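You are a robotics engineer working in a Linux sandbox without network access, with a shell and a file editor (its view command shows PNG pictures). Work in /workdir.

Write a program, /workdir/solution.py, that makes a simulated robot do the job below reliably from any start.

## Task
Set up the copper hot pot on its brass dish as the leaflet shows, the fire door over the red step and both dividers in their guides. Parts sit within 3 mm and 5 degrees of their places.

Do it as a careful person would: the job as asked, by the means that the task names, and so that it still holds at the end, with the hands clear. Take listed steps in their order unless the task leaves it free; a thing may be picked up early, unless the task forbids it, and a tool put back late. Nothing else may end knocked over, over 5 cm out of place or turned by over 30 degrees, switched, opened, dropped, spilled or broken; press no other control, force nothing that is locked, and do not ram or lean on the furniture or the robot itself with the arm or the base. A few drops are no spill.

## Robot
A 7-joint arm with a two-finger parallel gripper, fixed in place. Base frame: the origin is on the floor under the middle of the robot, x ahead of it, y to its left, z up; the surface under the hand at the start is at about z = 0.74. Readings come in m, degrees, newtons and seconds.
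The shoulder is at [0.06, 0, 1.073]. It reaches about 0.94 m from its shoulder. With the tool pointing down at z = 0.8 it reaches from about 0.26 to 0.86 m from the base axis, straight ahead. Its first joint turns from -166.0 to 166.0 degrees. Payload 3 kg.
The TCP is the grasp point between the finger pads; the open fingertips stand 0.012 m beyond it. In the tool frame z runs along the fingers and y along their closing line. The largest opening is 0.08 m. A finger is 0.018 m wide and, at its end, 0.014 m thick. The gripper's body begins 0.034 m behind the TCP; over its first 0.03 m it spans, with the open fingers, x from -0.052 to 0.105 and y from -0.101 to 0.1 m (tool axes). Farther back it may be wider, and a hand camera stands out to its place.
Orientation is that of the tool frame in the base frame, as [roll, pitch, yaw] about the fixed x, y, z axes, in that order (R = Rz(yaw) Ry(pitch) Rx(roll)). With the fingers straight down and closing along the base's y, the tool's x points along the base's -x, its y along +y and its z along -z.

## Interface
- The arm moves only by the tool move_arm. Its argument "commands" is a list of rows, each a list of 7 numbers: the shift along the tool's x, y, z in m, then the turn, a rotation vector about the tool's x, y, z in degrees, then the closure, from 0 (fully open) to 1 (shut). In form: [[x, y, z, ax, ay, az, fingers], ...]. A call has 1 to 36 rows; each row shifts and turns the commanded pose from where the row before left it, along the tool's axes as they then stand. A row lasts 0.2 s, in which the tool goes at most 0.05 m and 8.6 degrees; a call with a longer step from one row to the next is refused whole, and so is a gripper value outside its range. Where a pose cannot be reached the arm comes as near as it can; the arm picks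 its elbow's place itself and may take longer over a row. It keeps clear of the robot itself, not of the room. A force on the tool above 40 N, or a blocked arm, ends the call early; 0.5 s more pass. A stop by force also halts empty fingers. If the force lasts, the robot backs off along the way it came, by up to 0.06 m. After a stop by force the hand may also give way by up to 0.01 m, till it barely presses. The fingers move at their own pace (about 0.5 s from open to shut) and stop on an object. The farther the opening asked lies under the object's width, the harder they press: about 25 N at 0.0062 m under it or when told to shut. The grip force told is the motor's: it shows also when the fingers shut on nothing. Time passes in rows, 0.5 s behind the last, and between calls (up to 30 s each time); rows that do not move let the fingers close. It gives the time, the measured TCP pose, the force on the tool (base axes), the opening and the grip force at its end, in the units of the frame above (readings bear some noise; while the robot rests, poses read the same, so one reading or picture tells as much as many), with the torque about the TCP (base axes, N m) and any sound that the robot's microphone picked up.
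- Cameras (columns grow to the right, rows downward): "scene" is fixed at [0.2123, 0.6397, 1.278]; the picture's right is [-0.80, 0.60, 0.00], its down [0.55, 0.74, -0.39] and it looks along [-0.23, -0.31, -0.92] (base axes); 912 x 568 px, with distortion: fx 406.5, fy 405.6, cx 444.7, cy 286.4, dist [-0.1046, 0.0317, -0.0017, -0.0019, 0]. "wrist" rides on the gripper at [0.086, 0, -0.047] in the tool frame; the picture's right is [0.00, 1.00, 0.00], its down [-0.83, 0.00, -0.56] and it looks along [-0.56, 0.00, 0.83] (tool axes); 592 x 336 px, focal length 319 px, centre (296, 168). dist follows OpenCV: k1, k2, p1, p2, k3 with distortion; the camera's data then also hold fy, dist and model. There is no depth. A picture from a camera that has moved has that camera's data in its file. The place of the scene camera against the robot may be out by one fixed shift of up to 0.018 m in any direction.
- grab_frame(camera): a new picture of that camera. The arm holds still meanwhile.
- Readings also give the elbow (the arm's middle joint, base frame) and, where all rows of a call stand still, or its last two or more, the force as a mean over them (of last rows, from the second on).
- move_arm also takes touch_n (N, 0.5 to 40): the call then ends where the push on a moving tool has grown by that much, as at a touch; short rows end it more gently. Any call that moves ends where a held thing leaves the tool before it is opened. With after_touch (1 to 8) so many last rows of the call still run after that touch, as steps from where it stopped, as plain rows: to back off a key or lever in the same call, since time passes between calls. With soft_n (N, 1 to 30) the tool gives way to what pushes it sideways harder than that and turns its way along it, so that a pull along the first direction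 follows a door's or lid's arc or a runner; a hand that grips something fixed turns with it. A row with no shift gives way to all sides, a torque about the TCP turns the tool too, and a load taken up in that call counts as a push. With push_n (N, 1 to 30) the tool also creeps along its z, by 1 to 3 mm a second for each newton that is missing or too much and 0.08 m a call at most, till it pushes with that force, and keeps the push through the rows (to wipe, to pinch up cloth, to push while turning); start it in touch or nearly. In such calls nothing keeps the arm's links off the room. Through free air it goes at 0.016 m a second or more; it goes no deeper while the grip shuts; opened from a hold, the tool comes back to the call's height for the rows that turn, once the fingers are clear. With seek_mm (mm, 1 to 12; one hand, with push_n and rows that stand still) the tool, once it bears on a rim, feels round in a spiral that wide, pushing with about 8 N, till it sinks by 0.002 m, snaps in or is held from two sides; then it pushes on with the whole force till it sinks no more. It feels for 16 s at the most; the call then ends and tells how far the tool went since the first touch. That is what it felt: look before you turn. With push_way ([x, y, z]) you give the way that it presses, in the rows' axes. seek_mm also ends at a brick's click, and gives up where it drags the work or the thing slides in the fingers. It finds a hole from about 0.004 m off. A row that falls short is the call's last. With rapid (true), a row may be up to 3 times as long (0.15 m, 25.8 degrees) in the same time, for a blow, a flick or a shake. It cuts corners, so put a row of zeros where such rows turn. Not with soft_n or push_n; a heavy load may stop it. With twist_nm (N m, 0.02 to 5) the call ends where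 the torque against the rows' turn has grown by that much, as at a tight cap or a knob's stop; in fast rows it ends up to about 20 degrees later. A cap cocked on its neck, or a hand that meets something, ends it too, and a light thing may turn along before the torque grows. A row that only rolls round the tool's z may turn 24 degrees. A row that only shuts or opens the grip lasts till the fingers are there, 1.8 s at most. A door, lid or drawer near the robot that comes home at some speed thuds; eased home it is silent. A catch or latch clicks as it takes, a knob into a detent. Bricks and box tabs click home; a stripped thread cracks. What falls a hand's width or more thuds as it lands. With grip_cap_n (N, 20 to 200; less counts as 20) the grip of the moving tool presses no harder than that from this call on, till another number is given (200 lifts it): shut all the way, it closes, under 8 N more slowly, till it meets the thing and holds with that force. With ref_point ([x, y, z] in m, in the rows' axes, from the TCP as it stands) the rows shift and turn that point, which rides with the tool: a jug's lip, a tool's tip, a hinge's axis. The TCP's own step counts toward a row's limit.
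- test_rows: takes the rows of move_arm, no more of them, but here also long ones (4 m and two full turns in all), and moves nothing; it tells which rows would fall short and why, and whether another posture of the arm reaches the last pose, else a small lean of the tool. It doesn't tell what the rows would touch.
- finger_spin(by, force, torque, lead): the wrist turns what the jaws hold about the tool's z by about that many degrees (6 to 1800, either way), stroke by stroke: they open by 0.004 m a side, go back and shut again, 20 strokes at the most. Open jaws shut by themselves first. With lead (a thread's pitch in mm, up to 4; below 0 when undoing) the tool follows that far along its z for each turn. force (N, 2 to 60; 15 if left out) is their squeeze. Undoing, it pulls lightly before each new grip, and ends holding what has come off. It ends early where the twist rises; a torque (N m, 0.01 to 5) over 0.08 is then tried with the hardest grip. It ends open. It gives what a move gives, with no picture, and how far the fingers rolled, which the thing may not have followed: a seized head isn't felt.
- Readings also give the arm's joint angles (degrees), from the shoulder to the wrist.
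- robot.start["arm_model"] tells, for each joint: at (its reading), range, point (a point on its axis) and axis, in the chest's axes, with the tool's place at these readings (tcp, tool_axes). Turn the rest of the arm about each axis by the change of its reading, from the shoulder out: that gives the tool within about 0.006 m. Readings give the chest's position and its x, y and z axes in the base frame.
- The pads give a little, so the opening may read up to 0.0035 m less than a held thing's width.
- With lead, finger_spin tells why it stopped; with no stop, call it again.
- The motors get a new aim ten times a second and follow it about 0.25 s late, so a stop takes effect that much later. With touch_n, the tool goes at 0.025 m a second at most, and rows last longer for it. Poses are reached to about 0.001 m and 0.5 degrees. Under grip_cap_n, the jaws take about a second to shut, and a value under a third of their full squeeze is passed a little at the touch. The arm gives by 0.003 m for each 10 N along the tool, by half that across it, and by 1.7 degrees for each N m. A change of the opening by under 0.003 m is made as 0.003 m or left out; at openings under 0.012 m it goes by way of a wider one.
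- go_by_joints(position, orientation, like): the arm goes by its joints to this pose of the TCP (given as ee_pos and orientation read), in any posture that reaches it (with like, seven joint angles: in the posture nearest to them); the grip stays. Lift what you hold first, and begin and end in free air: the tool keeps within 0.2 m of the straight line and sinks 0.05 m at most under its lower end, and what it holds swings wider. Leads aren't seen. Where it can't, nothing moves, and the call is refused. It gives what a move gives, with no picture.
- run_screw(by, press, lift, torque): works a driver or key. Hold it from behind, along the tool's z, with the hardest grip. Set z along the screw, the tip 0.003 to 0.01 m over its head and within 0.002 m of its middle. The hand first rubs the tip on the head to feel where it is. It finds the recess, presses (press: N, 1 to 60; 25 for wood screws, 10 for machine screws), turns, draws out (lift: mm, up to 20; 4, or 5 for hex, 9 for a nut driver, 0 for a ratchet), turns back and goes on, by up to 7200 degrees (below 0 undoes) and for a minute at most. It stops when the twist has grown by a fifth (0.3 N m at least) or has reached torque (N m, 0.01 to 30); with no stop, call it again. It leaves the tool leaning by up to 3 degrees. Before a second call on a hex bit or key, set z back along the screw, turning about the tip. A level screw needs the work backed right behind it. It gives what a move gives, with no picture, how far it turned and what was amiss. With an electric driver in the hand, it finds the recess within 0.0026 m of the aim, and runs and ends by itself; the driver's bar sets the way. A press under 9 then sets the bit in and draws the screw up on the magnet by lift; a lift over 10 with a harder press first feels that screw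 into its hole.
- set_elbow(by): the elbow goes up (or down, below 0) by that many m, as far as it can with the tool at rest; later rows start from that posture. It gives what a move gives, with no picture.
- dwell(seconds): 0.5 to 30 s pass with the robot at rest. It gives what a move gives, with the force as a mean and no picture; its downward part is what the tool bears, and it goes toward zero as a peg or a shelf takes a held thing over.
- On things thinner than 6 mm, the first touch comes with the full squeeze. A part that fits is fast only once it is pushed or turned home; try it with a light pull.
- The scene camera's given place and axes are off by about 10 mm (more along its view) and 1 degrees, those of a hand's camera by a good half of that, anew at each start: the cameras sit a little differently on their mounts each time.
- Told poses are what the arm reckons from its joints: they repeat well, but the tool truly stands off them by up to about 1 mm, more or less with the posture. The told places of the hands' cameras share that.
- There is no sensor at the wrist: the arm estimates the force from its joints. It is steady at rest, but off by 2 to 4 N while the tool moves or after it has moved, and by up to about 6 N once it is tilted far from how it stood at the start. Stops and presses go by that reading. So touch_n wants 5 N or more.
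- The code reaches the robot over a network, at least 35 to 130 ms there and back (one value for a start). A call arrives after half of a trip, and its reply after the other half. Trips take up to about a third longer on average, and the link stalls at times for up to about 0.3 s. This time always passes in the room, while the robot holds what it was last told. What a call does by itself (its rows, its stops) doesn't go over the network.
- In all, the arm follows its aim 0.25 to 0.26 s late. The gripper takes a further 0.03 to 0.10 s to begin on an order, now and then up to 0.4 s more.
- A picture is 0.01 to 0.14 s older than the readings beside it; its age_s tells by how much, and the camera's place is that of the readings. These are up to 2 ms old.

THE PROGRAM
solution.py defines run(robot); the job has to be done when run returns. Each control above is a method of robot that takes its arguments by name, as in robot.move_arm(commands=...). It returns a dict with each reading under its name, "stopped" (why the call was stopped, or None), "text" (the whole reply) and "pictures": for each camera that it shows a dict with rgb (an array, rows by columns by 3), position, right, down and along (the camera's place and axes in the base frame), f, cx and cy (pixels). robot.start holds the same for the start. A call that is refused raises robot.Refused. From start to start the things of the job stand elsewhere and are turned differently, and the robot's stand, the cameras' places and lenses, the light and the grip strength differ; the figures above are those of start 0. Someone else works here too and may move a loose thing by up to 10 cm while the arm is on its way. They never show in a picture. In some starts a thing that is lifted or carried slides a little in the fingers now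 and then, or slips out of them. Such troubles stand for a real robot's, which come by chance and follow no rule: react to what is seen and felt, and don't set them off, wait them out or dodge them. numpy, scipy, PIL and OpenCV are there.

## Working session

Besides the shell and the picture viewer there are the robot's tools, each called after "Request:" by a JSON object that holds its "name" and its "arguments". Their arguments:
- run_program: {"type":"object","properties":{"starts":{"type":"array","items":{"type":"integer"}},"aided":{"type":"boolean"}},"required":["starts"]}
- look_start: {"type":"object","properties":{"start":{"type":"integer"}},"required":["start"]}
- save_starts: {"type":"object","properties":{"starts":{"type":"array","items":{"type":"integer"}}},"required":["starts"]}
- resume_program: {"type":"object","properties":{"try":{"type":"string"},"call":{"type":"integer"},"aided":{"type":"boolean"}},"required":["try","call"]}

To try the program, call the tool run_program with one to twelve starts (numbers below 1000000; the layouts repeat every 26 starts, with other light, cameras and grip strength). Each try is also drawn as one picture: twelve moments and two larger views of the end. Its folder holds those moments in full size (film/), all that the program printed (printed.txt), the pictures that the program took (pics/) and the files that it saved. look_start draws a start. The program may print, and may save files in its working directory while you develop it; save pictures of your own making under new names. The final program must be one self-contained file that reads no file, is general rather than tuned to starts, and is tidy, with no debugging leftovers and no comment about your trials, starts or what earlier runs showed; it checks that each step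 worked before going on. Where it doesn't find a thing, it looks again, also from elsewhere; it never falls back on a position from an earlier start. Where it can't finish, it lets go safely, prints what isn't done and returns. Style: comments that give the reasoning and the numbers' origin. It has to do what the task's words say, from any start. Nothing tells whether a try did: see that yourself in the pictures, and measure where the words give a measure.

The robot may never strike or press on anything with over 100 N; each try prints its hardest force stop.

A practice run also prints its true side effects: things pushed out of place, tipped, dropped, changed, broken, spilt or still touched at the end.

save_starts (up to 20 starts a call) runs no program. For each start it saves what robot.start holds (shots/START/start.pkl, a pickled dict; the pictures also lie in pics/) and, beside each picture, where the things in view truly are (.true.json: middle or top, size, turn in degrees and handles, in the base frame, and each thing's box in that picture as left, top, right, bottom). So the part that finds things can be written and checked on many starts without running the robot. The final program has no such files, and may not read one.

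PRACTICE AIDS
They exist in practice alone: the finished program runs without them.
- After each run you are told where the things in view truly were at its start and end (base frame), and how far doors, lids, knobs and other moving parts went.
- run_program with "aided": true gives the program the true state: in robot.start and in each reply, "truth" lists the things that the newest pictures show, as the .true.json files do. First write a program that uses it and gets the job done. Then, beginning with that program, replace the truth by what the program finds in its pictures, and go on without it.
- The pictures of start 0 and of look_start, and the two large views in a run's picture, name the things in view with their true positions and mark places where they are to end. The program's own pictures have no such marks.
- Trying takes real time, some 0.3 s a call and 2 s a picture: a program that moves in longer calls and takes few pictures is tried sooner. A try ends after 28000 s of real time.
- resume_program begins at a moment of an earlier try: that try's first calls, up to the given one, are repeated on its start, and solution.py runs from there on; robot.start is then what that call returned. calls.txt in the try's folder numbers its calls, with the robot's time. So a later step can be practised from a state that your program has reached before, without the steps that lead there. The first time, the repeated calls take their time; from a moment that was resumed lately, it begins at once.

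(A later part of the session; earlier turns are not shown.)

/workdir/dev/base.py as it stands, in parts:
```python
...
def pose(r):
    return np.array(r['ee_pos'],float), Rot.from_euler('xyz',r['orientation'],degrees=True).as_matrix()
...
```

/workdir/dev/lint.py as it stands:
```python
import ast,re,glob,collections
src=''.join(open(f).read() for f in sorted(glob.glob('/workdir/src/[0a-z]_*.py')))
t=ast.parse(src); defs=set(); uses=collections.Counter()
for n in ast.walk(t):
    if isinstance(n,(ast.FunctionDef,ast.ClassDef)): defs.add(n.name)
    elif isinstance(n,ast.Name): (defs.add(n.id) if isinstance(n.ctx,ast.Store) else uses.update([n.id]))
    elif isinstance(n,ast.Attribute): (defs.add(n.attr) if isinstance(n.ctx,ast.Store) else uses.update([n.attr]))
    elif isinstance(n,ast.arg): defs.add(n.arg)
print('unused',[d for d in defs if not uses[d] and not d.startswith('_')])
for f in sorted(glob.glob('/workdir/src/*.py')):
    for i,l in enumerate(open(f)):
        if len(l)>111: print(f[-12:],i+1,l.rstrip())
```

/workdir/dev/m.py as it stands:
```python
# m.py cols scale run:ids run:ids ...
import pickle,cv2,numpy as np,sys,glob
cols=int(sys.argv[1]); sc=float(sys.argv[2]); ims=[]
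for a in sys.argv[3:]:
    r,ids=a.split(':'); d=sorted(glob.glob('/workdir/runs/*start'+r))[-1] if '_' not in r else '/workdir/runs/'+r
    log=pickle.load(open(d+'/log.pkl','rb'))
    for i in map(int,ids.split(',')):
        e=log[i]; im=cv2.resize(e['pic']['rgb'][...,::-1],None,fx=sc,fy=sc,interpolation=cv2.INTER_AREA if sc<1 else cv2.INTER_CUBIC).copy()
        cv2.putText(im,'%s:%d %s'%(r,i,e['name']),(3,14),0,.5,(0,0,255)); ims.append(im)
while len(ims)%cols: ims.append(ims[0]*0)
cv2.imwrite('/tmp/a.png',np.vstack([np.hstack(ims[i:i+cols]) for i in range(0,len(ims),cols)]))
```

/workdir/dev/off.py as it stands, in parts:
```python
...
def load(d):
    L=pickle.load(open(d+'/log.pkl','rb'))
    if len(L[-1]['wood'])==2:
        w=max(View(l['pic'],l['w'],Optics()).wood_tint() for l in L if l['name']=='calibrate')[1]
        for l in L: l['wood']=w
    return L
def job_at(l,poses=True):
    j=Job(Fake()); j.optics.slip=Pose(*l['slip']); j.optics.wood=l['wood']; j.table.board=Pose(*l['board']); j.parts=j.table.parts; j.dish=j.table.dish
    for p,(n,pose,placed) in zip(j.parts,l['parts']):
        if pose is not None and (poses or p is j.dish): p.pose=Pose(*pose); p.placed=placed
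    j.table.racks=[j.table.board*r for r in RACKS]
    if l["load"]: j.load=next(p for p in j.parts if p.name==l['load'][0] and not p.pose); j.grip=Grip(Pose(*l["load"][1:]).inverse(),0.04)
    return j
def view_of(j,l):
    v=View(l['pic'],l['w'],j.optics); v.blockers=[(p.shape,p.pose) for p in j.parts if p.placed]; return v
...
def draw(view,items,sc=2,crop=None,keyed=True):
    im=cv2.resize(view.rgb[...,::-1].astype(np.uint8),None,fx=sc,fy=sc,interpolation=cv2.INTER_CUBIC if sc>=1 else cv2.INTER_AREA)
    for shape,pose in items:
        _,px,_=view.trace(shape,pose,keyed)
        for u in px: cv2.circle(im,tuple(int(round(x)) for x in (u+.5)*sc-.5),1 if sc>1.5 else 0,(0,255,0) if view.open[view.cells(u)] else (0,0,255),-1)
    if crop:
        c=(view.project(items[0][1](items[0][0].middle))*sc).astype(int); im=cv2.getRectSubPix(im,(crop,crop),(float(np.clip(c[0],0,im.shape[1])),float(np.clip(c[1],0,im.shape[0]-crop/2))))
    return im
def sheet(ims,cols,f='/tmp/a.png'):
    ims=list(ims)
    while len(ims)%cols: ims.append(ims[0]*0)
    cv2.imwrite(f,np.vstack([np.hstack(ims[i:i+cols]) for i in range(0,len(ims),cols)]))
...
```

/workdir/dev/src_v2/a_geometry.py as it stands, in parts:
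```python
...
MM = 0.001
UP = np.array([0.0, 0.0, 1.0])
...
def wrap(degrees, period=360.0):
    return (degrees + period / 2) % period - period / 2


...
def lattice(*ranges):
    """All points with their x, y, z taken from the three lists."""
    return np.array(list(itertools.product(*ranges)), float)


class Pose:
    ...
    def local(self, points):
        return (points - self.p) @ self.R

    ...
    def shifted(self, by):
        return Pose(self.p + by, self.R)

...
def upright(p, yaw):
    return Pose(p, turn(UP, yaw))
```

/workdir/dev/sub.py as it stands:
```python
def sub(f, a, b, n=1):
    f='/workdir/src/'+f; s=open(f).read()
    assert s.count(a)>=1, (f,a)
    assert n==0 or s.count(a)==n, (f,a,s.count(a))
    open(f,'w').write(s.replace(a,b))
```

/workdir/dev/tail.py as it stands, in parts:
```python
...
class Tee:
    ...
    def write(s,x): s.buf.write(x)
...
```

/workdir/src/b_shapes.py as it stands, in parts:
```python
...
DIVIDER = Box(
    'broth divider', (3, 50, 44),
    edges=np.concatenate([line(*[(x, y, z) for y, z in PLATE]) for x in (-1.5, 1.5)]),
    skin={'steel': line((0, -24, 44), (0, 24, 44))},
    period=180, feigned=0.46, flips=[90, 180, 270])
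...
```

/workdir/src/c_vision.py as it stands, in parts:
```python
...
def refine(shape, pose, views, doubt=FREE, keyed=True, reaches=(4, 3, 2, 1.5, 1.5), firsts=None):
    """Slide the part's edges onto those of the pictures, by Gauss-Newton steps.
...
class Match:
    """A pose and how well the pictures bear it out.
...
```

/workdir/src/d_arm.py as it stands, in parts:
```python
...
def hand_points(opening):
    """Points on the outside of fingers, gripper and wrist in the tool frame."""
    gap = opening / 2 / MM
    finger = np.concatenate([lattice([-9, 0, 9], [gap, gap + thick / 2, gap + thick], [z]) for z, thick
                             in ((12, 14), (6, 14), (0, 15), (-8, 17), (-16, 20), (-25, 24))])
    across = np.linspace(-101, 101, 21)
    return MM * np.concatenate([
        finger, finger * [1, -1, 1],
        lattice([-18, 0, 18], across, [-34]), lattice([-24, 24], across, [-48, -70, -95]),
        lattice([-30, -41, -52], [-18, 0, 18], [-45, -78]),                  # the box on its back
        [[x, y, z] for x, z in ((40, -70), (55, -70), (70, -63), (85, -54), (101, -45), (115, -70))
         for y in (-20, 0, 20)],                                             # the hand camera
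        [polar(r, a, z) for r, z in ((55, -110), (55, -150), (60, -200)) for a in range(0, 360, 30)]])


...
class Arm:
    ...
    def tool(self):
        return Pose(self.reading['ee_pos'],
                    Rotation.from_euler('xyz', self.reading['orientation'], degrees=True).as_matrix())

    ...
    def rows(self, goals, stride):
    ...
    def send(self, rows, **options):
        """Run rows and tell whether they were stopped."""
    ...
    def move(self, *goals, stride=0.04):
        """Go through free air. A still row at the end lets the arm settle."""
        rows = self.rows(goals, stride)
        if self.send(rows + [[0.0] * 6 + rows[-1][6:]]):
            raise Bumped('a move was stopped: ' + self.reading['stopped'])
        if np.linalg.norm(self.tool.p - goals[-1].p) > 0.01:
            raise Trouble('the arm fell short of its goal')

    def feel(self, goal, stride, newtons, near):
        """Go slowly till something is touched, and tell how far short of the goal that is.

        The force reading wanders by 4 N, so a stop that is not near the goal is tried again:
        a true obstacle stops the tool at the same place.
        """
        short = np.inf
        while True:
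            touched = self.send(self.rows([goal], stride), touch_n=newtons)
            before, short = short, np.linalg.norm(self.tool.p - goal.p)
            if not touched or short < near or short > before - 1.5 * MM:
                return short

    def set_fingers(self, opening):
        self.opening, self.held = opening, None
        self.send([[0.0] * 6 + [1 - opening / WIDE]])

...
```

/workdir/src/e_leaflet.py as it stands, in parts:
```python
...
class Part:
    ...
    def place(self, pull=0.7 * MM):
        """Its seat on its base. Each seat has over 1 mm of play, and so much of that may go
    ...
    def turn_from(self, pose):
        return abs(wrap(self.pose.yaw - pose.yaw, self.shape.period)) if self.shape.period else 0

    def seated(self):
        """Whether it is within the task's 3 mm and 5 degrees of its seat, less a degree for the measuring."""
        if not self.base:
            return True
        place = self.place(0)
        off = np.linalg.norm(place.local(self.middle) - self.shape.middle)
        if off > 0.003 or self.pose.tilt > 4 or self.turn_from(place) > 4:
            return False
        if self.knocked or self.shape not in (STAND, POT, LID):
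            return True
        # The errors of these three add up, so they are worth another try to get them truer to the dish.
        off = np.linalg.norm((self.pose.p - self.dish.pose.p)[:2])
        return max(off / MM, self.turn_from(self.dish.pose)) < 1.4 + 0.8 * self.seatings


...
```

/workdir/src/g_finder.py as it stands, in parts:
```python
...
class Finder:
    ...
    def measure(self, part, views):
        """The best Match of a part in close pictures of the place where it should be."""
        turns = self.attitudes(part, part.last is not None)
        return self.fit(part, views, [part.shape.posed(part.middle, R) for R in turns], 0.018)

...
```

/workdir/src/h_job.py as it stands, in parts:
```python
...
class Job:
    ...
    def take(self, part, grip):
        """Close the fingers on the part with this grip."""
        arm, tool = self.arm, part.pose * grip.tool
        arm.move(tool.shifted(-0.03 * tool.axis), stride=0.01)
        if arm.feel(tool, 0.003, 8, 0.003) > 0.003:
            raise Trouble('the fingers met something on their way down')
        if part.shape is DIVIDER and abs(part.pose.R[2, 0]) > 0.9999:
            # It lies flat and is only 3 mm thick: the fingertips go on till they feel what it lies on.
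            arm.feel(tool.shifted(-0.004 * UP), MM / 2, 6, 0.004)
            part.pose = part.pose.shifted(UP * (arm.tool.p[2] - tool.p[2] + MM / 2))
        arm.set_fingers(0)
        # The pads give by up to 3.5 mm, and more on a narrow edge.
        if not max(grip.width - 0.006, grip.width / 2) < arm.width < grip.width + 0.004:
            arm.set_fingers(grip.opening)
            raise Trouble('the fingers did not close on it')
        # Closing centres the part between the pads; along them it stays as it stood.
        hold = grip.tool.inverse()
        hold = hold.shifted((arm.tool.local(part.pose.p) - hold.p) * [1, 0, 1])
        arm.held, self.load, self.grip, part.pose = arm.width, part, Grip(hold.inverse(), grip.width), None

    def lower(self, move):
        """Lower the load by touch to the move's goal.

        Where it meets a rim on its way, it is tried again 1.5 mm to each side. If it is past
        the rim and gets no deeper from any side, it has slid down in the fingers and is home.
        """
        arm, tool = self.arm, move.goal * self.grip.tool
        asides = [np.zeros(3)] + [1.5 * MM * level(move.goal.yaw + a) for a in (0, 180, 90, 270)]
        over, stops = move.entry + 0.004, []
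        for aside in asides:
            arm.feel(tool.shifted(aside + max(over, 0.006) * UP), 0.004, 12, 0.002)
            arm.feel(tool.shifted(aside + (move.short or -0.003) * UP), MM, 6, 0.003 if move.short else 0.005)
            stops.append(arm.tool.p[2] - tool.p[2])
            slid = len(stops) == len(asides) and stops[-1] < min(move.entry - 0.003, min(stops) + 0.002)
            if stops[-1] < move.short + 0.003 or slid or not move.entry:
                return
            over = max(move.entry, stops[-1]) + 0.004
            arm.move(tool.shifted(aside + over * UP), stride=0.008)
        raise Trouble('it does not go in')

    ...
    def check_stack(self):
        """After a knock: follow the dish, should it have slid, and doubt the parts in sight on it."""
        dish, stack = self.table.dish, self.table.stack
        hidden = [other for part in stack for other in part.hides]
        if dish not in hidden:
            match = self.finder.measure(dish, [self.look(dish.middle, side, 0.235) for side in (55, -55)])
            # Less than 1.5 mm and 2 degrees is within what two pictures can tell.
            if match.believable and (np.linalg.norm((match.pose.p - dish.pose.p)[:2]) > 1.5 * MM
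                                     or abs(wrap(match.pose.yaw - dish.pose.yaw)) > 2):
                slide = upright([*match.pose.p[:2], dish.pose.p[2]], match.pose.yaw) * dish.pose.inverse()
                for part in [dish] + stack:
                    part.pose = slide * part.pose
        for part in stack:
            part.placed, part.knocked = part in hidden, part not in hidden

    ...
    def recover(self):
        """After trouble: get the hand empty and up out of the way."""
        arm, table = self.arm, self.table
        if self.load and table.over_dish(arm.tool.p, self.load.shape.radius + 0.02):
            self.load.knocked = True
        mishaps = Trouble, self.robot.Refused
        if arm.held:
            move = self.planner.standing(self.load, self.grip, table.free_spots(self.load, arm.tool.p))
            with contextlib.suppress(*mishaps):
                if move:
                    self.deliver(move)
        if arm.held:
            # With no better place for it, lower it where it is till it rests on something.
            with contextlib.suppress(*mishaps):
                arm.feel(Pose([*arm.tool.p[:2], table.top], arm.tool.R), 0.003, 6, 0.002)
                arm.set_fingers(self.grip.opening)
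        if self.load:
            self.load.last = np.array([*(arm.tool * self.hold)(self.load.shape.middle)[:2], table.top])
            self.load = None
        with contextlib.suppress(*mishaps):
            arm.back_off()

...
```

Request:
{"name": "run_program", "arguments": {"starts": [209,210,211,212,213,214], "aided": true}}

```text
start 209: the program ran to its end; ended at 1742 s after 442 calls; force stops 0; side effects: none; picture: runs/029_start209/film.png
truly, at the start (base frame, m): fuel holder middle [0.224, 0.561, 0.763], turned -45.0 degrees; fuel block middle [0.305, 0.531, 0.766], turned -97.0 degrees; burner ring middle [0.338, 0.43, 0.765], turned -23.0 degrees; fire stand middle [0.098, 0.657, 0.78], turned -179.0 degrees; copper pot middle [0.333, 0.715, 0.803], turned -45.0 degrees; broth divider middle [0.532, 0.26, 0.774], turned -45.0 degrees; broth divider middle [0.588, 0.204, 0.774], turned -45.0 degrees; ring lid middle [0.699, 0.385, 0.77], turned 87.0 degrees; flue pipe middle [0.47, 0.288, 0.783], turned 132.0 degrees; damper cap middle [0.389, 0.361, 0.766], turned 138.0 degrees; bamboo board middle [0.45, 0.504, 0.752], turned -45.0 degrees; brass dish middle [0.482, 0.536, 0.76], turned -45.0 degrees
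truly, at the end (base frame, m): fire stand middle [0.482, 0.536, 0.788], turned -45.0 degrees; copper pot middle [0.482, 0.536, 0.862], turned -46.0 degrees; broth divider middle [0.444, 0.498, 0.845], turned 134.0 degrees; broth divider middle [0.521, 0.573, 0.845], turned -46.0 degrees; ring lid middle [0.593, 0.48, 0.836], turned 98.0 degrees; flue pipe middle [0.47, 0.288, 0.783], turned 132.0 degrees; damper cap middle [0.389, 0.361, 0.766], turned 138.0 degrees; bamboo board middle [0.45, 0.504, 0.752], turned -45.0 degrees; brass dish middle [0.482, 0.536, 0.76], turned -45.0 degrees
DROP fuel block at row 8/11, foot 46 mm up, 21 mm from dish
fuel block: it slipped out of the fingers
seek fuel block, call 50 pic 17
check_stack: dish moved [0. 0. 0.] 0.0
move fuel block from tilt 61 to seat tilt 0: width 37 part lean 48 world lean 13/48 room 6.2 short 0, call 70
DROP broth divider at row 10/23, foot 73 mm up, 179 mm from dish
broth divider: it slipped out of the fingers
seek broth divider, call 192 pic 53
seek broth divider, call 206 pic 60
move broth divider from tilt 0 to board tilt 0: width 50 part lean 30 world lean 30/30 room 6.9 short 0, call 214
NOT SEATED broth divider [-1.5  0.7 -0.6] tilt 4.6 rel dish [-1.9 55.  69.9]
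DROP ring lid at row 15/19, foot 181 mm up, 41 mm from dish
ring lid: it slipped out of the fingers
seek ring lid, call 275 pic 76
ring lid: it is nowhere to be seen
seek ring lid, call 298 pic 87
check_stack: dish moved [0. 0. 0.] 0.0
NOT SEATED broth divider [-1.3  0.1 -0.1] tilt 4.4 rel dish [-1.6 54.4 70.4]
check_stack: dish moved [0. 0. 0.] 0.0
seek fire stand, call 326 pic 101
fire stand: it is nowhere to be seen
seek fire stand, call 349 pic 112
fire stand: it is nowhere to be seen
seek fire stand, call 372 pic 123
fire stand: it is nowhere to be seen
seek fire stand, call 395 pic 134
fire stand: it is nowhere to be seen
seek fire stand, call 418 pic 145
fire stand: it is nowhere to be seen
Not done. Not in place: burner ring, fire stand, broth divider, ring lid, flue pipe, damper cap
cpu 3225 s, 156 pictures

start 210: the program ran to its end; ended at 525 s after 216 calls; force stops 0; side effects: none; picture: runs/029_start210/film.png
truly, at the start (base frame, m): fuel holder middle [0.354, 0.484, 0.763], turned -17.0 degrees; fuel block middle [0.539, 0.155, 0.76], turned -26.0 degrees; burner ring middle [0.422, 0.31, 0.765], turned 30.0 degrees; fire stand middle [0.247, 0.544, 0.783], turned 121.0 degrees; copper pot middle [0.439, 0.609, 0.803], turned -45.0 degrees; broth divider middle [0.638, 0.154, 0.774], turned -45.0 degrees; broth divider middle [0.694, 0.098, 0.774], turned -45.0 degrees; ring lid middle [0.781, 0.308, 0.77], turned 120.0 degrees; flue pipe middle [0.634, 0.212, 0.783], turned -68.0 degrees; damper cap middle [0.518, 0.259, 0.766], turned -164.0 degrees; bamboo board middle [0.556, 0.398, 0.752], turned -45.0 degrees
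truly, at the end (base frame, m): fire stand middle [0.59, 0.431, 0.788], turned -45.0 degrees; copper pot middle [0.59, 0.431, 0.862], turned -45.0 degrees; ring lid middle [0.59, 0.43, 0.887], turned 136.0 degrees; flue pipe middle [0.589, 0.431, 0.934], turned -53.0 degrees; damper cap middle [0.589, 0.43, 0.973], turned -149.0 degrees; brass dish middle [0.588, 0.43, 0.76], turned -45.0 degrees; bamboo board middle [0.557, 0.398, 0.752], turned -45.0 degrees; hot pot leaflet middle [0.61, 0.787, 0.873], turned -52.0 degrees
DROP fuel block at row 13/15, foot 49 mm up, 0 mm from dish
fuel block: it slipped out of the fingers
seek fuel block, call 52 pic 18
The hot pot is set up.
cpu 81 s, 62 pictures

start 211: the program ran to its end; ended at 1052 s after 283 calls; force stops 0; side effects: none; picture: runs/029_start211/film.png
truly, at the start (base frame, m): fuel holder middle [0.014, 0.48, 0.763], turned 17.0 degrees; fuel block middle [0.09, 0.467, 0.766], turned 12.0 degrees; burner ring middle [0.231, 0.47, 0.765], turned 25.0 degrees; fire stand middle [-0.099, 0.499, 0.781], turned 170.0 degrees; copper pot middle [0.03, 0.691, 0.803], turned 0.0 degrees; broth divider middle [0.492, 0.51, 0.774], turned 0.0 degrees; broth divider middle [0.572, 0.51, 0.774], turned 0.0 degrees; ring lid middle [0.496, 0.707, 0.77], turned -4.0 degrees; flue pipe middle [0.44, 0.51, 0.783], turned 146.0 degrees; damper cap middle [0.336, 0.538, 0.766], turned -76.0 degrees; bamboo board middle [0.262, 0.625, 0.752], turned 0.0 degrees; brass dish middle [0.262, 0.67, 0.76], turned 0.0 degrees
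truly, at the end (base frame, m): fire stand middle [0.262, 0.67, 0.788], turned 2.0 degrees; copper pot middle [0.261, 0.67, 0.862], turned 2.0 degrees; broth divider middle [0.264, 0.616, 0.845], turned 3.0 degrees; broth divider middle [0.529, 0.589, 0.753], turned -97.0 degrees; ring lid middle [0.472, 0.829, 0.758], turned -124.0 degrees; flue pipe middle [0.44, 0.51, 0.783], turned 146.0 degrees; damper cap middle [0.336, 0.538, 0.766], turned -76.0 degrees
DROP broth divider at row 6/23, foot 51 mm up, 252 mm from dish
broth divider: it slipped out of the fingers
seek broth divider, call 146 pic 42
make_room broth divider, call 154 pic 46
move ring lid from tilt 0 to board tilt 0: width 52 part lean 16 world lean 16/16 room 12.2 short 0, call 158
DROP ring lid at row 11/31, foot 180 mm up, 99 mm from dish
broth divider: it slipped out of the fingers
seek ring lid, call 167 pic 49
ring lid: it is nowhere to be seen
seek ring lid, call 190 pic 60
ring lid: it is nowhere to be seen
seek ring lid, call 213 pic 71
ring lid: it is nowhere to be seen
seek ring lid, call 236 pic 82
ring lid: it is nowhere to be seen
seek ring lid, call 259 pic 93
ring lid: it is nowhere to be seen
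Not done. Not in place: broth divider, ring lid, flue pipe, damper cap
cpu 514 s, 104 pictures

start 212: the program ran to its end; ended at 936 s after 363 calls; force stops 0; side effects: none; picture: runs/029_start212/film.png
truly, at the start (base frame, m): fuel holder middle [0.356, 0.499, 0.763], turned -131.0 degrees; fuel block middle [0.252, 0.475, 0.766], turned 120.0 degrees; burner ring middle [0.641, 0.274, 0.765], turned -164.0 degrees; fire stand middle [0.201, 0.591, 0.78], turned -46.0 degrees; copper pot middle [0.439, 0.609, 0.803], turned -45.0 degrees; broth divider middle [0.638, 0.154, 0.774], turned -45.0 degrees; broth divider middle [0.694, 0.098, 0.774], turned -45.0 degrees; ring lid middle [0.812, 0.212, 0.77], turned 136.0 degrees; flue pipe middle [0.578, 0.152, 0.783], turned -55.0 degrees; damper cap middle [0.483, 0.241, 0.766], turned 164.0 degrees
truly, at the end (base frame, m): fire stand middle [0.589, 0.429, 0.788], turned -44.0 degrees; copper pot middle [0.589, 0.428, 0.862], turned -45.0 degrees; ring lid middle [0.588, 0.428, 0.887], turned 155.0 degrees; flue pipe middle [0.589, 0.429, 0.934], turned -153.0 degrees; damper cap middle [0.59, 0.43, 0.973], turned 179.0 degrees; brass dish middle [0.588, 0.43, 0.76], turned -45.0 degrees; bamboo board middle [0.557, 0.398, 0.752], turned -45.0 degrees; hot pot leaflet middle [0.626, 0.765, 0.873], turned -39.0 degrees
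fuel block: it is no longer where it was
seek fuel block, call 46 pic 18
DROP fuel block at row 13/14, foot 48 mm up, 2 mm from dish
fuel block: it slipped out of the fingers
seek fuel block, call 65 pic 23
DROP burner ring at row 9/10, foot 56 mm up, 1 mm from dish
burner ring: it slipped out of the fingers
seek burner ring, call 86 pic 30
DROP fire stand at row 34/37, foot 64 mm up, 25 mm from dish
fire stand: it slipped out of the fingers
seek fire stand, call 107 pic 37
NOT SEATED fire stand [-17.3  -4.1   7.3] tilt 8.3 rel dish [-12.8  -4.5  12.6]
move fire stand from tilt 8 to board tilt 0: width 4 part lean 0 world lean 8/0 room 17.8 short 0, call 115
check_stack: dish moved [0. 0. 0.] 0.0
NOT SEATED copper pot [ 0.8  0.1 -0. ] tilt 0.0 rel dish [ 0.9  0.1 58.5]
DROP ring lid at row 9/20, foot 142 mm up, 178 mm from dish
ring lid: it slipped out of the fingers
seek ring lid, call 244 pic 74
check_stack: dish moved [0. 0. 0.] 0.0
move ring lid from tilt 43 to seat tilt 0: width 52 part lean 0 world lean 43/0 room 33.9 short 0, call 268
DROP flue pipe at row 11/19, foot 151 mm up, 114 mm from dish
flue pipe: it slipped out of the fingers
seek flue pipe, call 297 pic 92
check_stack: dish moved [0. 0. 0.] 0.0
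move flue pipe from tilt 92 to board tilt 0: width 39 part lean 64 world lean 28/64 room 8.8 short 0, call 313
The hot pot is set up.
cpu 199 s, 111 pictures

start 213: the program ran to its end; ended at 1454 s after 351 calls; force stops 0; side effects: hp flue on the floor; picture: runs/029_start213/film.png
truly, at the start (base frame, m): fuel holder middle [0.062, 0.555, 0.763], turned 0.0 degrees; fuel block middle [0.115, 0.486, 0.754], turned 19.0 degrees; burner ring middle [0.222, 0.514, 0.765], turned 147.0 degrees; fire stand middle [-0.046, 0.567, 0.783], turned 0.0 degrees; copper pot middle [0.03, 0.741, 0.803], turned 0.0 degrees; broth divider middle [0.492, 0.56, 0.774], turned 0.0 degrees; broth divider middle [0.572, 0.56, 0.774], turned 0.0 degrees; ring lid middle [0.539, 0.723, 0.77], turned -70.0 degrees; flue pipe middle [0.388, 0.486, 0.772], turned 161.0 degrees; damper cap middle [0.324, 0.59, 0.766], turned -21.0 degrees; bamboo board middle [0.262, 0.675, 0.752], turned 0.0 degrees; brass dish middle [0.262, 0.72, 0.76], turned 0.0 degrees
truly, at the end (base frame, m): burner ring middle [0.262, 0.72, 0.784], turned 148.0 degrees; fire stand middle [0.263, 0.72, 0.788], turned 1.0 degrees; copper pot middle [0.262, 0.721, 0.862], turned 0.0 degrees; ring lid middle [0.262, 0.72, 0.887], turned -56.0 degrees; flue pipe middle [0.467, 0.179, 0.032], turned 75.0 degrees; damper cap middle [0.324, 0.59, 0.766], turned -21.0 degrees
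DROP fire stand at row 2/20, foot 40 mm up, 278 mm from dish
fire stand: it slipped out of the fingers
seek fire stand, call 88 pic 27
   [call 122 t=327] STOP stopped in row 6: the held thing left the tool; the commanded pose is  at [0.1131, 0.7335, 0.9158]
copper pot: it slipped out of the fingers
seek copper pot, call 123 pic 37
check_stack: dish moved [0. 0. 0.] 0.0
DROP flue pipe at row 7/18, foot 95 mm up, 164 mm from dish
flue pipe: it slipped out of the fingers
seek flue pipe, call 235 pic 70
flue pipe: it is nowhere to be seen
seek flue pipe, call 258 pic 81
flue pipe: it is nowhere to be seen
seek flue pipe, call 281 pic 92
flue pipe: it is nowhere to be seen
seek flue pipe, call 304 pic 103
flue pipe: it is nowhere to be seen
seek flue pipe, call 327 pic 114
flue pipe: it is nowhere to be seen
Not done. Not in place: flue pipe, damper cap
cpu 862 s, 125 pictures

start 214: the program ran to its end; ended at 869 s after 343 calls; force stops 2, the hardest at 114 N; side effects: none; picture: runs/029_start214/film.png
truly, at the start (base frame, m): fuel holder middle [0.012, 0.555, 0.763], turned 0.0 degrees; fuel block middle [0.154, 0.491, 0.76], turned 136.0 degrees; burner ring middle [0.194, 0.583, 0.765], turned -112.0 degrees; fire stand middle [-0.112, 0.543, 0.783], turned 59.0 degrees; copper pot middle [-0.02, 0.741, 0.803], turned 0.0 degrees; broth divider middle [0.442, 0.56, 0.774], turned 0.0 degrees; broth divider middle [0.522, 0.56, 0.774], turned 0.0 degrees; ring lid middle [0.507, 0.741, 0.77], turned -166.0 degrees; flue pipe middle [0.287, 0.585, 0.783], turned 129.0 degrees; damper cap middle [0.389, 0.489, 0.757], turned 169.0 degrees
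truly, at the end (base frame, m): copper pot middle [0.213, 0.719, 0.862], turned -2.0 degrees; ring lid middle [0.213, 0.72, 0.887], turned -103.0 degrees; flue pipe middle [0.213, 0.72, 0.934], turned 112.0 degrees; damper cap middle [0.213, 0.72, 0.973], turned -175.0 degrees; brass dish middle [0.212, 0.72, 0.76], turned 0.0 degrees; bamboo board middle [0.212, 0.675, 0.752], turned 0.0 degrees; hot pot leaflet middle [-0.012, 1.01, 0.873], turned 10.0 degrees
fuel holder: it is no longer where it was
seek fuel holder, call 29 pic 14
DROP fuel block at row 1/16, foot 48 mm up, 243 mm from dish
fuel block: it slipped out of the fingers
seek fuel block, call 65 pic 24
move fuel block from tilt 90 to board tilt 12: width 37 part lean 64 world lean 26/52 room 6.8 short 0, call 73
DROP copper pot at row 10/14, foot 87 mm up, 46 mm from dish
copper pot: it slipped out of the fingers
seek copper pot, call 154 pic 47
check_stack: dish moved [0. 0. 0.] 0.0
move copper pot from tilt 43 to seat tilt 0: width 44 part lean 8 world lean 38/8 room 59.5 short 0, call 178
DROP ring lid at row 3/21, foot 52 mm up, 264 mm from dish
ring lid: it slipped out of the fingers
seek ring lid, call 257 pic 75
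   [call 276 t=711] STOP stopped in row 3: the force on the tool passed its limit at 114 N (the at [0.2145, 0.72, 0.9168]
   [call 281 t=726] STOP stopped in row 5: the force on the tool passed its limit at 40 N (the  at [0.2149, 0.7208, 0.9147]
NOT SEATED ring lid [ 2.3 -2.   0.2] tilt 0.2 rel dish [  2.2  -2.1 116.7]
The hot pot is set up.
cpu 188 s, 95 pictures
```

```bash
cd /workdir; sed -n '/^DROP ring lid/,/== flue/p' runs/029_start214/full.txt | cut -c1-150; python3 - <<'EOF'
import pickle
E=pickle.load(open('/workdir/runs/029_start214/events.pkl','rb'))
for e in E:
    if 268<=e[0]<=286: print(e[0],round(e[1]),e[2],e[3],e[4] and e[4][:60],e[5],e[7],e[8])
EOF
python3 dev/m.py 3 0.7 029_start214:77,78,79
```

```text
DROP ring lid at row 3/21, foot 52 mm up, 264 mm from dish
ring lid: it slipped out of the fingers
   recover: tool [477.  737.9 846.6] foot 52 up, 264 from dish, call 256 t=649
== ring lid  call 257 pic 75 t=651
seek ring lid, call 257 pic 75
   seek     ring lid      err [ 1.8 -0.6 -0. ] tilt 0.2/0
   locate   ring lid      err [ 1.7 -0.5 -0. ] tilt 0.3/0 e0.82 c0.95 s1.00
   move ring lid from tilt 0 to seat tilt 0: width 52 part lean 16 world lean 16/16 room 27.9 short 0, call 265
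   feel take: short 0.9 lean 16 bearing -5 [1.5, -3.2, -1.6]
   width 52.4
   [call 276 t=711] STOP stopped in row 3: the force on the tool passed its limit at 114 N (the at [0.2145, 0.72, 0.9168]
   feel lower: short 9.3 lean 16 bearing 21 [0.5, -4.6, 1.8]
   [call 281 t=726] STOP stopped in row 5: the force on the tool passed its limit at 40 N (the  at [0.2149, 0.7208, 0.9147]
   feel lower: short 1.3 lean 16 bearing 21 [-0.8, -2.9, 1.4]
== ring lid  call 284 pic 80 t=731
   locate   ring lid      err [ 2.1 -0.1 -0.4] tilt 0.2/0 e0.82 c0.95 s1.00
NOT SEATED ring lid [ 2.3 -2.   0.2] tilt 0.2 rel dish [  2.2  -2.1 116.7]
   move ring lid from tilt 0 to seat tilt 0: width 52 part lean 0 world lean 0/0 room 11.9 short 0, call 288
   feel take: short 0.6 lean 0 bearing 14 [-0.2, -1.9, 0.6]
   width 52.7
   feel lower: short 1.5 lean 0 bearing 27 [1.0, -3.6, 0.7]
== ring lid  call 300 pic 83 t=772
   locate   ring lid      err [ 2.1 -0.4 -0.5] tilt 0.2/0 e0.82 c0.95 s1.00
   off place [ 1.2 -1.3  0. ] tilt 0.2 rel dish [  1.2  -1.3 116.5]
== flue pipe  call 304 pic 85 t=778
268 686 [0.4732, 0.7295, 0.8229] 0.0701 None [0.7, -3.4, -2.0] 3 move
269 688 [0.4769, 0.738, 0.7942] 0.0701 None [1.5, -3.2, -1.6] 11 feel
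270 690 [0.4769, 0.738, 0.7943] 0.0524 None [1.3, -3.2, -1.7] 1 set_fingers
271 692 [0.4773, 0.7387, 0.8241] 0.0524 None [1.3, -1.4, -4.1] 5 move
272 697 [0.214, 0.7198, 0.9744] 0.0521 None [0.7, -2.5, -3.6] 19 move
273 698 [0.2144, 0.7208, 0.9597] 0.0521 None [1.0, -2.9, -3.6] 4 feel
274 706 [0.2144, 0.7192, 0.9253] 0.0518 None [0.7, -0.6, -2.5] 36 feel
275 710 [0.2148, 0.7187, 0.9141] 0.0518 stopped in row 16: the force on the tool changed by as much  [1.3, -1.7, -2.6] 17 feel
276 711 [0.2145, 0.72, 0.9168] 0.0521 stopped in row 3: the force on the tool passed its limit at  [0.5, -4.6, 1.8] 7 feel
277 713 [0.2139, 0.7202, 0.9566] 0.0518 None [0.6, 0.3, -3.0] 7 move
278 714 [0.2146, 0.7205, 0.9585] 0.0518 None [1.4, -2.2, -3.4] 1 feel
279 721 [0.2149, 0.7208, 0.9214] 0.0518 None [1.3, -1.2, -2.0] 36 feel
280 724 [0.2144, 0.7204, 0.9164] 0.0518 stopped in row 10: the force on the tool changed by as much  [0.4, -2.8, -4.5] 15 feel
281 726 [0.2149, 0.7208, 0.9147] 0.0521 stopped in row 5: the force on the tool passed its limit at  [0.2, -1.3, -0.9] 9 feel
282 728 [0.2151, 0.7211, 0.9089] 0.0521 None [-0.8, -2.9, 1.4] 8 feel
283 729 [0.2152, 0.7208, 0.909] 0.0701 None [-0.2, -2.4, -1.2] 1 set_fingers
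284 731 [0.2172, 0.7102, 0.9464] 0.0701 None [0.4, -0.3, -2.8] 7 move
285 734 [0.2546, 0.6916, 1.039] 0.08 None [0.2, -1.5, -0.2] 12 move
```

View /tmp/a.png

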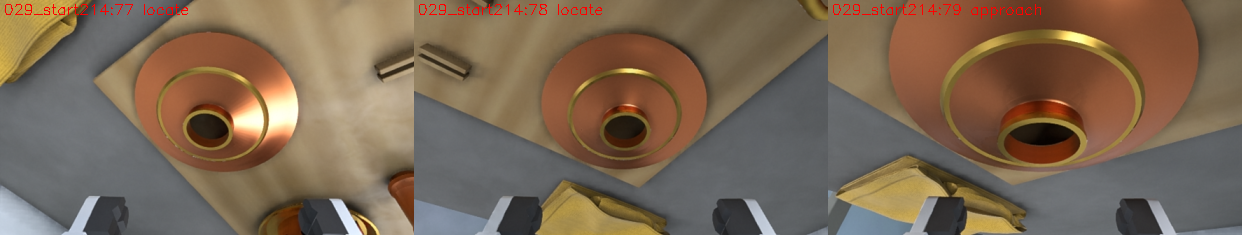

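```bash
cd /workdir; python3 - <<'EOF'
import pickle,glob,numpy as np,collections
C=collections.Counter(); rows=[]
for d in sorted(glob.glob('/workdir/runs/0[12]*_start*')):
    try: E=pickle.load(open(d+'/events.pkl','rb'))
    except Exception: continue
    if not E or len(E[0])<9: continue
    C['runs']+=1
    for a,b in zip(E,E[1:]):
        if a[4] and 'passed its limit' in a[4]: print('HARD',d[-13:],a[0],a[8],a[4][:62],a[2])
        if a[8]=='feel' and a[4] and 'as much as' in a[4]:
            C['touch']+=1
            if b[8]=='feel':
                dz=1000*(a[2][2]-b[2][2]); rows.append((d[-9:],a[0],round(dz,1),bool(b[4]),round(a[2][2],3)))
print(C,len(rows)); print([r for r in rows if r[0][:1]!='x'][-40:])
print([e[9] for e in E if e[0]==276])
EOF
```

```text
HARD s/015_start72 338 travel stopped in row 19: the force on the tool passed its limit at 4 [-0.0683, 0.6768, 1.1124]
HARD s/015_start72 342 travel stopped in row 21: the force on the tool passed its limit at 4 [-0.0946, 0.673, 1.1069]
HARD s/015_start72 346 travel stopped in row 21: the force on the tool passed its limit at 4 [-0.0933, 0.675, 1.1043]
HARD /018_start159 243 put_down stopped in row 4: the force on the tool passed its limit at 40 [0.2038, 0.5496, 0.8278]
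HARD /027_start206 408 move stopped in row 15: the force on the tool passed its limit at 6 [0.7533, 0.1168, 0.8199]
HARD /027_start206 414 move stopped in row 16: the force on the tool passed its limit at 4 [0.7525, 0.1177, 0.8173]
HARD /027_start206 431 move stopped in row 15: the force on the tool passed its limit at 7 [0.7534, 0.1179, 0.8234]
HARD /027_start206 454 move stopped in row 16: the force on the tool passed its limit at 4 [0.7543, 0.1186, 0.8261]
HARD /029_start214 276 feel stopped in row 3: the force on the tool passed its limit at 11 [0.2145, 0.72, 0.9168]
HARD /029_start214 281 feel stopped in row 5: the force on the tool passed its limit at 40 [0.2149, 0.7208, 0.9147]
Counter({'touch': 162, 'runs': 72}) 41
[('_start166', 210, 0.0, True, 0.878), ('_start166', 214, 0.0, True, 0.878), ('_start201', 126, 0.0, True, 0.872), ('_start201', 130, 0.0, True, 0.872), ('_start201', 134, 0.0, True, 0.872), ('_start201', 138, 0.0, True, 0.873), ('_start201', 142, 0.0, True, 0.872), ('_start201', 197, 14.6, False, 0.815), ('_start202', 33, 0.2, True, 0.784), ('_start202', 37, 0.1, True, 0.784), ('_start202', 41, 0.0, True, 0.784), ('_start202', 45, 0.0, True, 0.784), ('_start202', 49, 0.0, True, 0.784), ('_start202', 55, 0.2, True, 0.779), ('_start203', 111, 0.3, True, 0.804), ('_start206', 202, 0.0, True, 0.873), ('_start206', 207, 0.1, True, 0.873), ('_start206', 212, 0.1, True, 0.873), ('_start206', 217, 0.0, True, 0.873), ('_start206', 221, 20.5, True, 0.894), ('_start206', 222, 0.1, True, 0.873), ('_start206', 276, 0.2, True, 0.767), ('_start208', 54, 0.0, True, 0.793), ('_start208', 58, 0.0, True, 0.793), ('_start208', 62, 0.1, True, 0.793), ('_start208', 66, 0.0, True, 0.793), ('_start208', 70, 0.1, True, 0.793), ('_start209', 79, 0.0, True, 0.794), ('_start209',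 83, 0.0, True, 0.794), ('_start209', 87, 0.0, True, 0.794), ('_start209', 91, 0.0, True, 0.794), ('_start209', 95, 0.0, True, 0.794), ('_start209', 238, 35.5, False, 0.894), ('_start214', 187, 0.0, True, 0.909), ('_start214', 191, 0.1, True, 0.906), ('_start214', 195, 2.7, True, 0.905), ('_start214', 196, 4.1, True, 0.903), ('_start214', 197, 0.3, True, 0.899), ('_start214', 275, -2.7, True, 0.914), ('_start214', 280, 1.7, True, 0.916)]
['0.0004, 1.0]]\nstops so far: 1, the hardest at 114 N\nstopped in row 3: the force on the tool passed its limit at 114 N (the readings are from after the stop); the commanded pose is now the measured one']
```

```bash
cd /workdir; python3 dev/m.py 3 0.7 029_start209:76,77,78 029_start211:45,49,50; sed -n '/^DROP ring lid/,$p' runs/029_start209/full.txt | cut -c1-140 | head -32; python3 - <<'EOF'
import pickle
for d,i in (('029_start209',77),('029_start211',50)):
    print([(t['centre'],t['tilt']) for t in pickle.load(open('/workdir/runs/%s/log.pkl'%d,'rb'))[i]['truth'] if t['name']=='ring lid'])
EOF
sed -n '/^make_room/,/^DROP ring/p' runs/029_start211/full.txt | cut -c1-140
```

```text
DROP ring lid at row 15/19, foot 181 mm up, 41 mm from dish
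ring lid: it slipped out of the fingers
   recover: tool [514.9 512.5 973.3] foot 181 up, 41 from dish, call 274 t=707
== ring lid  call 275 pic 76 t=709
seek ring lid, call 275 pic 76
   seek ring lid NONE
ring lid: it is nowhere to be seen
== ring lid  call 298 pic 87 t=817
seek ring lid, call 298 pic 87
   seek     ring lid      err [ 0.1 -0.6 -0.5] tilt 57.9/58
   locate   ring lid      err [-0.1 -0.7 -0.3] tilt 58.1/58 e0.66 c0.77 s1.00
check_stack: dish moved [0. 0. 0.] 0.0
== broth divider  call 306 pic 91 t=849
   locate   broth divider err [-1.2  1.4 -0.4] tilt 4.4/0 yaw -46.5/-46.0 e0.66 c1.00 s0.99
NOT SEATED broth divider [-1.3  0.1 -0.1] tilt 4.4 rel dish [-1.6 54.4 70.4]
check_stack: dish moved [0. 0. 0.] 0.0
== broth divider  call 314 pic 95 t=880
   locate   broth divider err [-0.9  0.6 -1. ] tilt 0.4/0 yaw -46.5/134.0 e0.67 c0.92 s0.99
   off place [ 0.3  0.3 -0.8] tilt 0.4 rel dish [ -1.3 -53.6  69.7]
== copper pot  call 318 pic 97 t=896
   locate   copper pot    err [-0.7 -0.5 -0.1] tilt 0.1/0 yaw -45.6/-46.0 e0.69 c0.78 s1.00
   off place [ 0.1 -0.5  0.5] tilt 0.1 rel dish [ 0.1 -0.5 58.6]
== fire stand  call 322 pic 99 t=906
seek fire stand, call 326 pic 101
   seek fire stand NONE
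fire stand: it is nowhere to be seen
== fire stand  call 349 pic 112 t=1092
seek fire stand, call 349 pic 112
   seek fire stand NONE
fire stand: it is nowhere to be seen
== fire stand  call 372 pic 123 t=1254
seek fire stand, call 372 pic 123
[([0.593, 0.48, 0.836], 58)]
[([0.472, 0.829, 0.758], 180)]
make_room broth divider, call 154 pic 46
   locate   ring lid      err [-0.3  0.1 -0.6] tilt 0.2/0 e0.86 c1.00 s1.00
move ring lid from tilt 0 to board tilt 0: width 52 part lean 16 world lean 16/16 room 12.2 short 0, call 158
   feel take: short 0.1 lean 16 bearing 16 [-0.6, -1.2, -1.8]
   width 52.0
DROP ring lid at row 11/31, foot 180 mm up, 99 mm from dish
```

View /tmp/a.png

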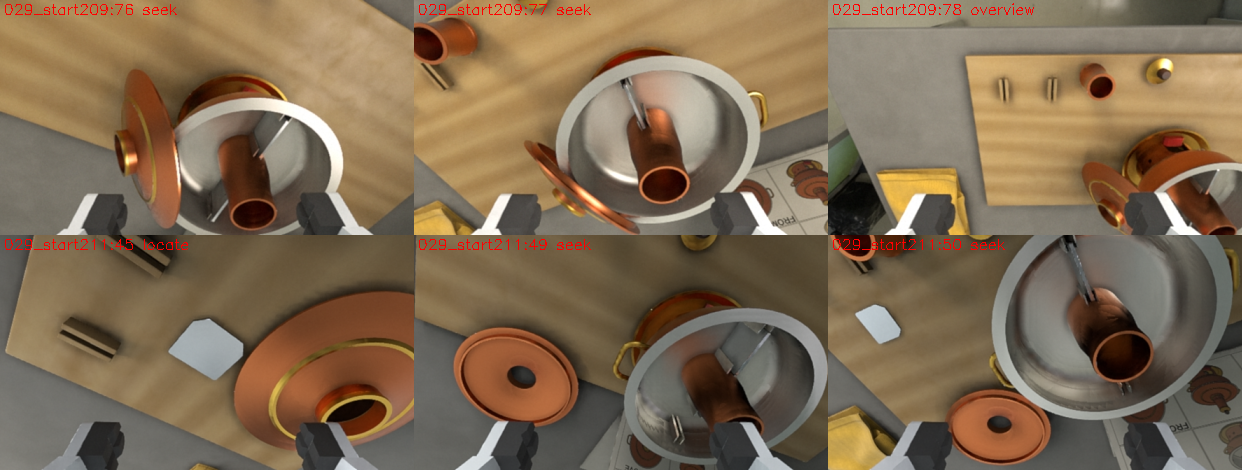

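```bash
cd /workdir; cat > /tmp/t.py <<'EOF'
exec(open('/workdir/dev/off.py').read())
L=load('/workdir/runs/029_start209'); j=job_at(L[92]); vs=[view_of(j,L[i]) for i in (91,92)]
p=j.parts[7]; m=j.finder.measure(p,vs); seat=p.place(0); seat=min((seat*upright((0,0,0),a) for a in (0,180)),key=lambda s:abs(wrap(s.yaw-m.pose.yaw)))
m2=Match(DIVIDER,refine(DIVIDER,seat,vs,(.001,.001,.001,1,1,1)),vs)
print(m.score,m.pose.tilt,seat.local(seat.p+m.pose.axis),m2.score,m2.pose.tilt, p.pose.tilt)
sheet([draw(v,[(DIVIDER,q.pose)],2,300) for q in (m,m2) for v in vs],4)
EOF
python3 /tmp/t.py; for r in 027_start208 029_start209; do awk '/^== fuel block/,/^== burner/' runs/$r/full.txt | grep -E "move |feel|width" | cut -c1-130 | tail -8; done; grep -h -B1 "off place" runs/02[6-9]_*/full.txt | grep "locate   broth" | sed 's/.*tilt //; s/[ /].*//' | sort -n | tail -8 | tr '\n' ' '
```

```text
52.260214458029466 4.370283810389737 [ 0.1 -0.   1. ] 51.29425578897698 0.20746353165347559 0.8526754011486951
   move fuel block from tilt 22 to seat tilt 0: width 37 part lean 16 world lean 6/16 room 13.3 short 1, call 45
   feel take: short 0.5 lean 6 bearing 28 [0.2, -0.7, -0.5]
   width 35.5
   feel lower: short 5.7 lean 16 bearing 12 [0.1, -0.3, 1.8]
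   feel lower: short 5.6 lean 16 bearing 12 [1.8, -0.4, 2.7]
   feel lower: short 5.7 lean 16 bearing 11 [-1.1, -0.9, 2.8]
   feel lower: short 5.8 lean 16 bearing 12 [0.9, -1.5, 3.4]
   feel lower: short 5.6 lean 16 bearing 12 [0.0, -0.2, 1.7]
move fuel block from tilt 61 to seat tilt 0: width 37 part lean 48 world lean 13/48 room 6.2 short 0, call 70
   feel take: short 1.2 lean 12 bearing -62 [-0.7, -0.6, 1.7]
   width 35.6
   feel lower: short 9.4 lean 48 bearing 73 [-2.4, -0.4, 1.1]
   feel lower: short 9.6 lean 48 bearing 73 [-3.5, -0.5, 2.6]
   feel lower: short 9.5 lean 48 bearing 73 [-3.1, -1.3, 1.8]
   feel lower: short 9.6 lean 48 bearing 73 [-1.7, -1.3, 3.7]
   feel lower: short 9.6 lean 48 bearing 73 [-2.8, -0.4, 0.8]
0.4 0.5 0.5 0.6 0.6 0.9 0.9 1.6 
```

View /tmp/a.png

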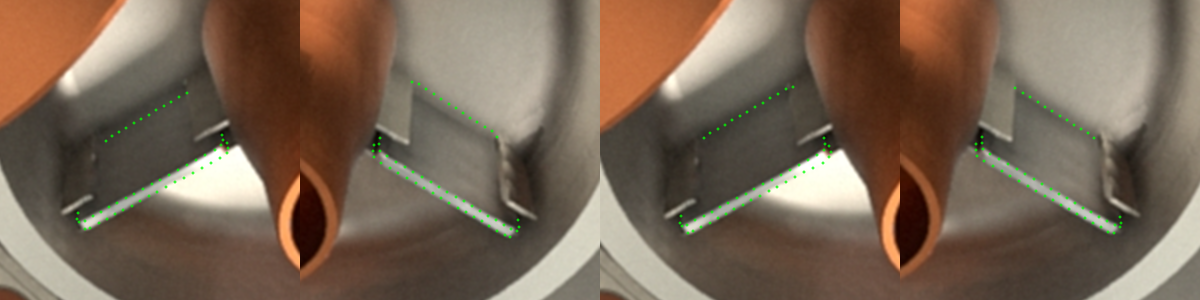

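```bash
cd /workdir; python3 - <<'EOF'
exec(open('/workdir/dev/sub.py').read())
A,E,T,F,J='d_arm.py','e_leaflet.py','f_table.py','g_finder.py','h_job.py'
s=open('/workdir/src/d_arm.py').read()
a=s.index('    def feel(self'); b=s.index('    def set_fingers')
s=s[:a]+'''    def feel(self, goal, stride, newtons):
        """Go slowly till something is touched, and tell how far short of the goal that is.

        The force reading wanders by 4 N, so 6 N is the lightest touch. Never feel on from a
        touch: parts that jam can turn a small push into a hard one.
        """
        self.send(self.rows([goal], stride), touch_n=newtons)
        return np.linalg.norm(self.tool.p - goal.p)

'''+s[b:]
open('/workdir/src/d_arm.py','w').write(s)
sub(A,'''    finger = np.concatenate([lattice([-9, 0, 9], [gap, gap + thick / 2, gap + thick], [z]) for z, thick
                             in ((12, 14), (6, 14), (0, 15), (-8, 17), (-16, 20), (-25, 24))])
''','''    finger = [lattice([-9, 0, 9], [gap, gap + thick / 2, gap + thick], [z])
              for z, thick in ((6, 14), (0, 15), (-8, 17), (-16, 20), (-25, 24))]
    # On the fingertip they lie closer together than any rim is thick.
    finger = np.concatenate(finger + [lattice([-9, 0, 9], np.linspace(gap, gap + 14, 7), [12])])
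''')
sub(J,"arm.feel(tool, 0.003, 8, 0.003) > 0.003:","short > 0.003:")
sub(J,"        if short > 0.003:","        short = arm.feel(tool, 0.003, 8)\n        if short > 0.003:")
sub(J,"arm.feel(tool.shifted(-0.004 * UP), MM / 2, 6, 0.004)","if not arm.reading['stopped']:\n                arm.feel(tool.shifted(-0.004 * UP), MM / 2, 6)")
sub(J,"        short = arm.feel(tool, 0.003, 8)\n        if short > 0.003:","        if arm.feel(tool, 0.003, 8) > 0.003:")
sub(J,'''            arm.feel(tool.shifted(aside + max(over, 0.006) * UP), 0.004, 12, 0.002)
            arm.feel(tool.shifted(aside + (move.short or -0.003) * UP), MM, 6, 0.003 if move.short else 0.005)
''','''            if arm.feel(tool.shifted(aside + max(over, 0.006) * UP), 0.004, 12) < 0.002:
                arm.feel(tool.shifted(aside + (move.short or -0.003) * UP), MM, 6)
''')
sub(J,"arm.tool.R), 0.003, 6, 0.002)","arm.tool.R), 0.003, 8)")
sub(J,"hidden = [other for part in stack for other in part.hides]","hidden = [other for part in self.table.parts if part.placed or part.knocked for other in part.hides]")
sub(E,'''        if off > 0.003 or self.pose.tilt > 4 or self.turn_from(place) > 4:
''','''        # Only a divider's top edge shows clearly. Its guides keep it more upright than pictures can tell.
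        if off > 0.003 or self.pose.tilt > (8 if self.shape is DIVIDER else 4) or self.turn_from(place) > 4:
''')
EOF
python3 dev/lint.py; sed -n '/def take/,/def deliver/p' src/h_job.py; grep -h "feel lower" runs/028_*/full.txt | awk '{print $4}' | sort -n | tail -5 | tr '\n' ' '; (timeout 500 python3 dev/o6.py 0 > /tmp/o1 2>&1 &  timeout 500 python3 dev/o6.py 1 > /tmp/o2 2>&1; wait); cat /tmp/o1 /tmp/o2 | tr '\n' '|'
```

```text
unused []
    def take(self, part, grip):
        """Close the fingers on the part with this grip."""
        arm, tool = self.arm, part.pose * grip.tool
        arm.move(tool.shifted(-0.03 * tool.axis), stride=0.01)
        if arm.feel(tool, 0.003, 8) > 0.003:
            raise Trouble('the fingers met something on their way down')
        if part.shape is DIVIDER and abs(part.pose.R[2, 0]) > 0.9999:
            # It lies flat and is only 3 mm thick: the fingertips go on till they feel what it lies on.
            if not arm.reading['stopped']:
                arm.feel(tool.shifted(-0.004 * UP), MM / 2, 6)
            part.pose = part.pose.shifted(UP * (arm.tool.p[2] - tool.p[2] + MM / 2))
        arm.set_fingers(0)
        # The pads give by up to 3.5 mm, and more on a narrow edge.
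        if not max(grip.width - 0.006, grip.width / 2) < arm.width < grip.width + 0.004:
            arm.set_fingers(grip.opening)
            raise Trouble('the fingers did not close on it')
        # Closing centres the part between the pads; along them it stays as it stood.
        hold = grip.tool.inverse()
        hold = hold.shifted((arm.tool.local(part.pose.p) - hold.p) * [1, 0, 1])
        arm.held, self.load, self.grip, part.pose = arm.width, part, Grip(hold.inverse(), grip.width), None

    def lower(self, move):
        """Lower the load by touch to the move's goal.

        Where it meets a rim on its way, it is tried again 1.5 mm to each side. If it is past
        the rim and gets no deeper from any side, it has slid down in the fingers and is home.
        """
        arm, tool = self.arm, move.goal * self.grip.tool
        asides = [np.zeros(3)] + [1.5 * MM * level(move.goal.yaw + a) for a in (0, 180, 90, 270)]
        over, stops = move.entry + 0.004, []
        for aside in asides:
            if arm.feel(tool.shifted(aside + max(over, 0.006) * UP), 0.004, 12) < 0.002:
                arm.feel(tool.shifted(aside + (move.short or -0.003) * UP), MM, 6)
            stops.append(arm.tool.p[2] - tool.p[2])
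            slid = len(stops) == len(asides) and stops[-1] < min(move.entry - 0.003, min(stops) + 0.002)
            if stops[-1] < move.short + 0.003 or slid or not move.entry:
                return
            over = max(move.entry, stops[-1]) + 0.004
            arm.move(tool.shifted(aside + over * UP), stride=0.008)
        raise Trouble('it does not go in')

    def deliver(self, move):
4.7 5.4 5.9 12.1 12.3  0  lid 25°/0/20 4s| 2 lder 0°/0/1 lock 20°/6/12 3s| 4 3s| 6 lock 21°/6/11  lid 24°/0/28 3s| 8  lid 40°/0/7 5s|10 [fuel block regrip] 13s|12 3s|14 lock 23°/6/8 4s|16 lder 1°/0/3 4s|18 lock 29°/6/10  lid 32°/0/27 5s|20 5s|22 3s|24  lid 26°/0/26 pipe 0°/0/5 4s| 1 3s| 3 ider 0°/0/5 5s| 5  lid 32°/0/27 3s| 7 lder 26°/0/8 lock 29°/6/9 ider 0°/0/2 5s| 9 5s|11 lock 25°/6/10 4s|13 ider 8°/11/4  lid 40°/0/12 5s|15 5s|17 5s|19 pipe 0°/0/4 4s|21 pipe 24°/0/23 4s|23 5s|25 5s|
```

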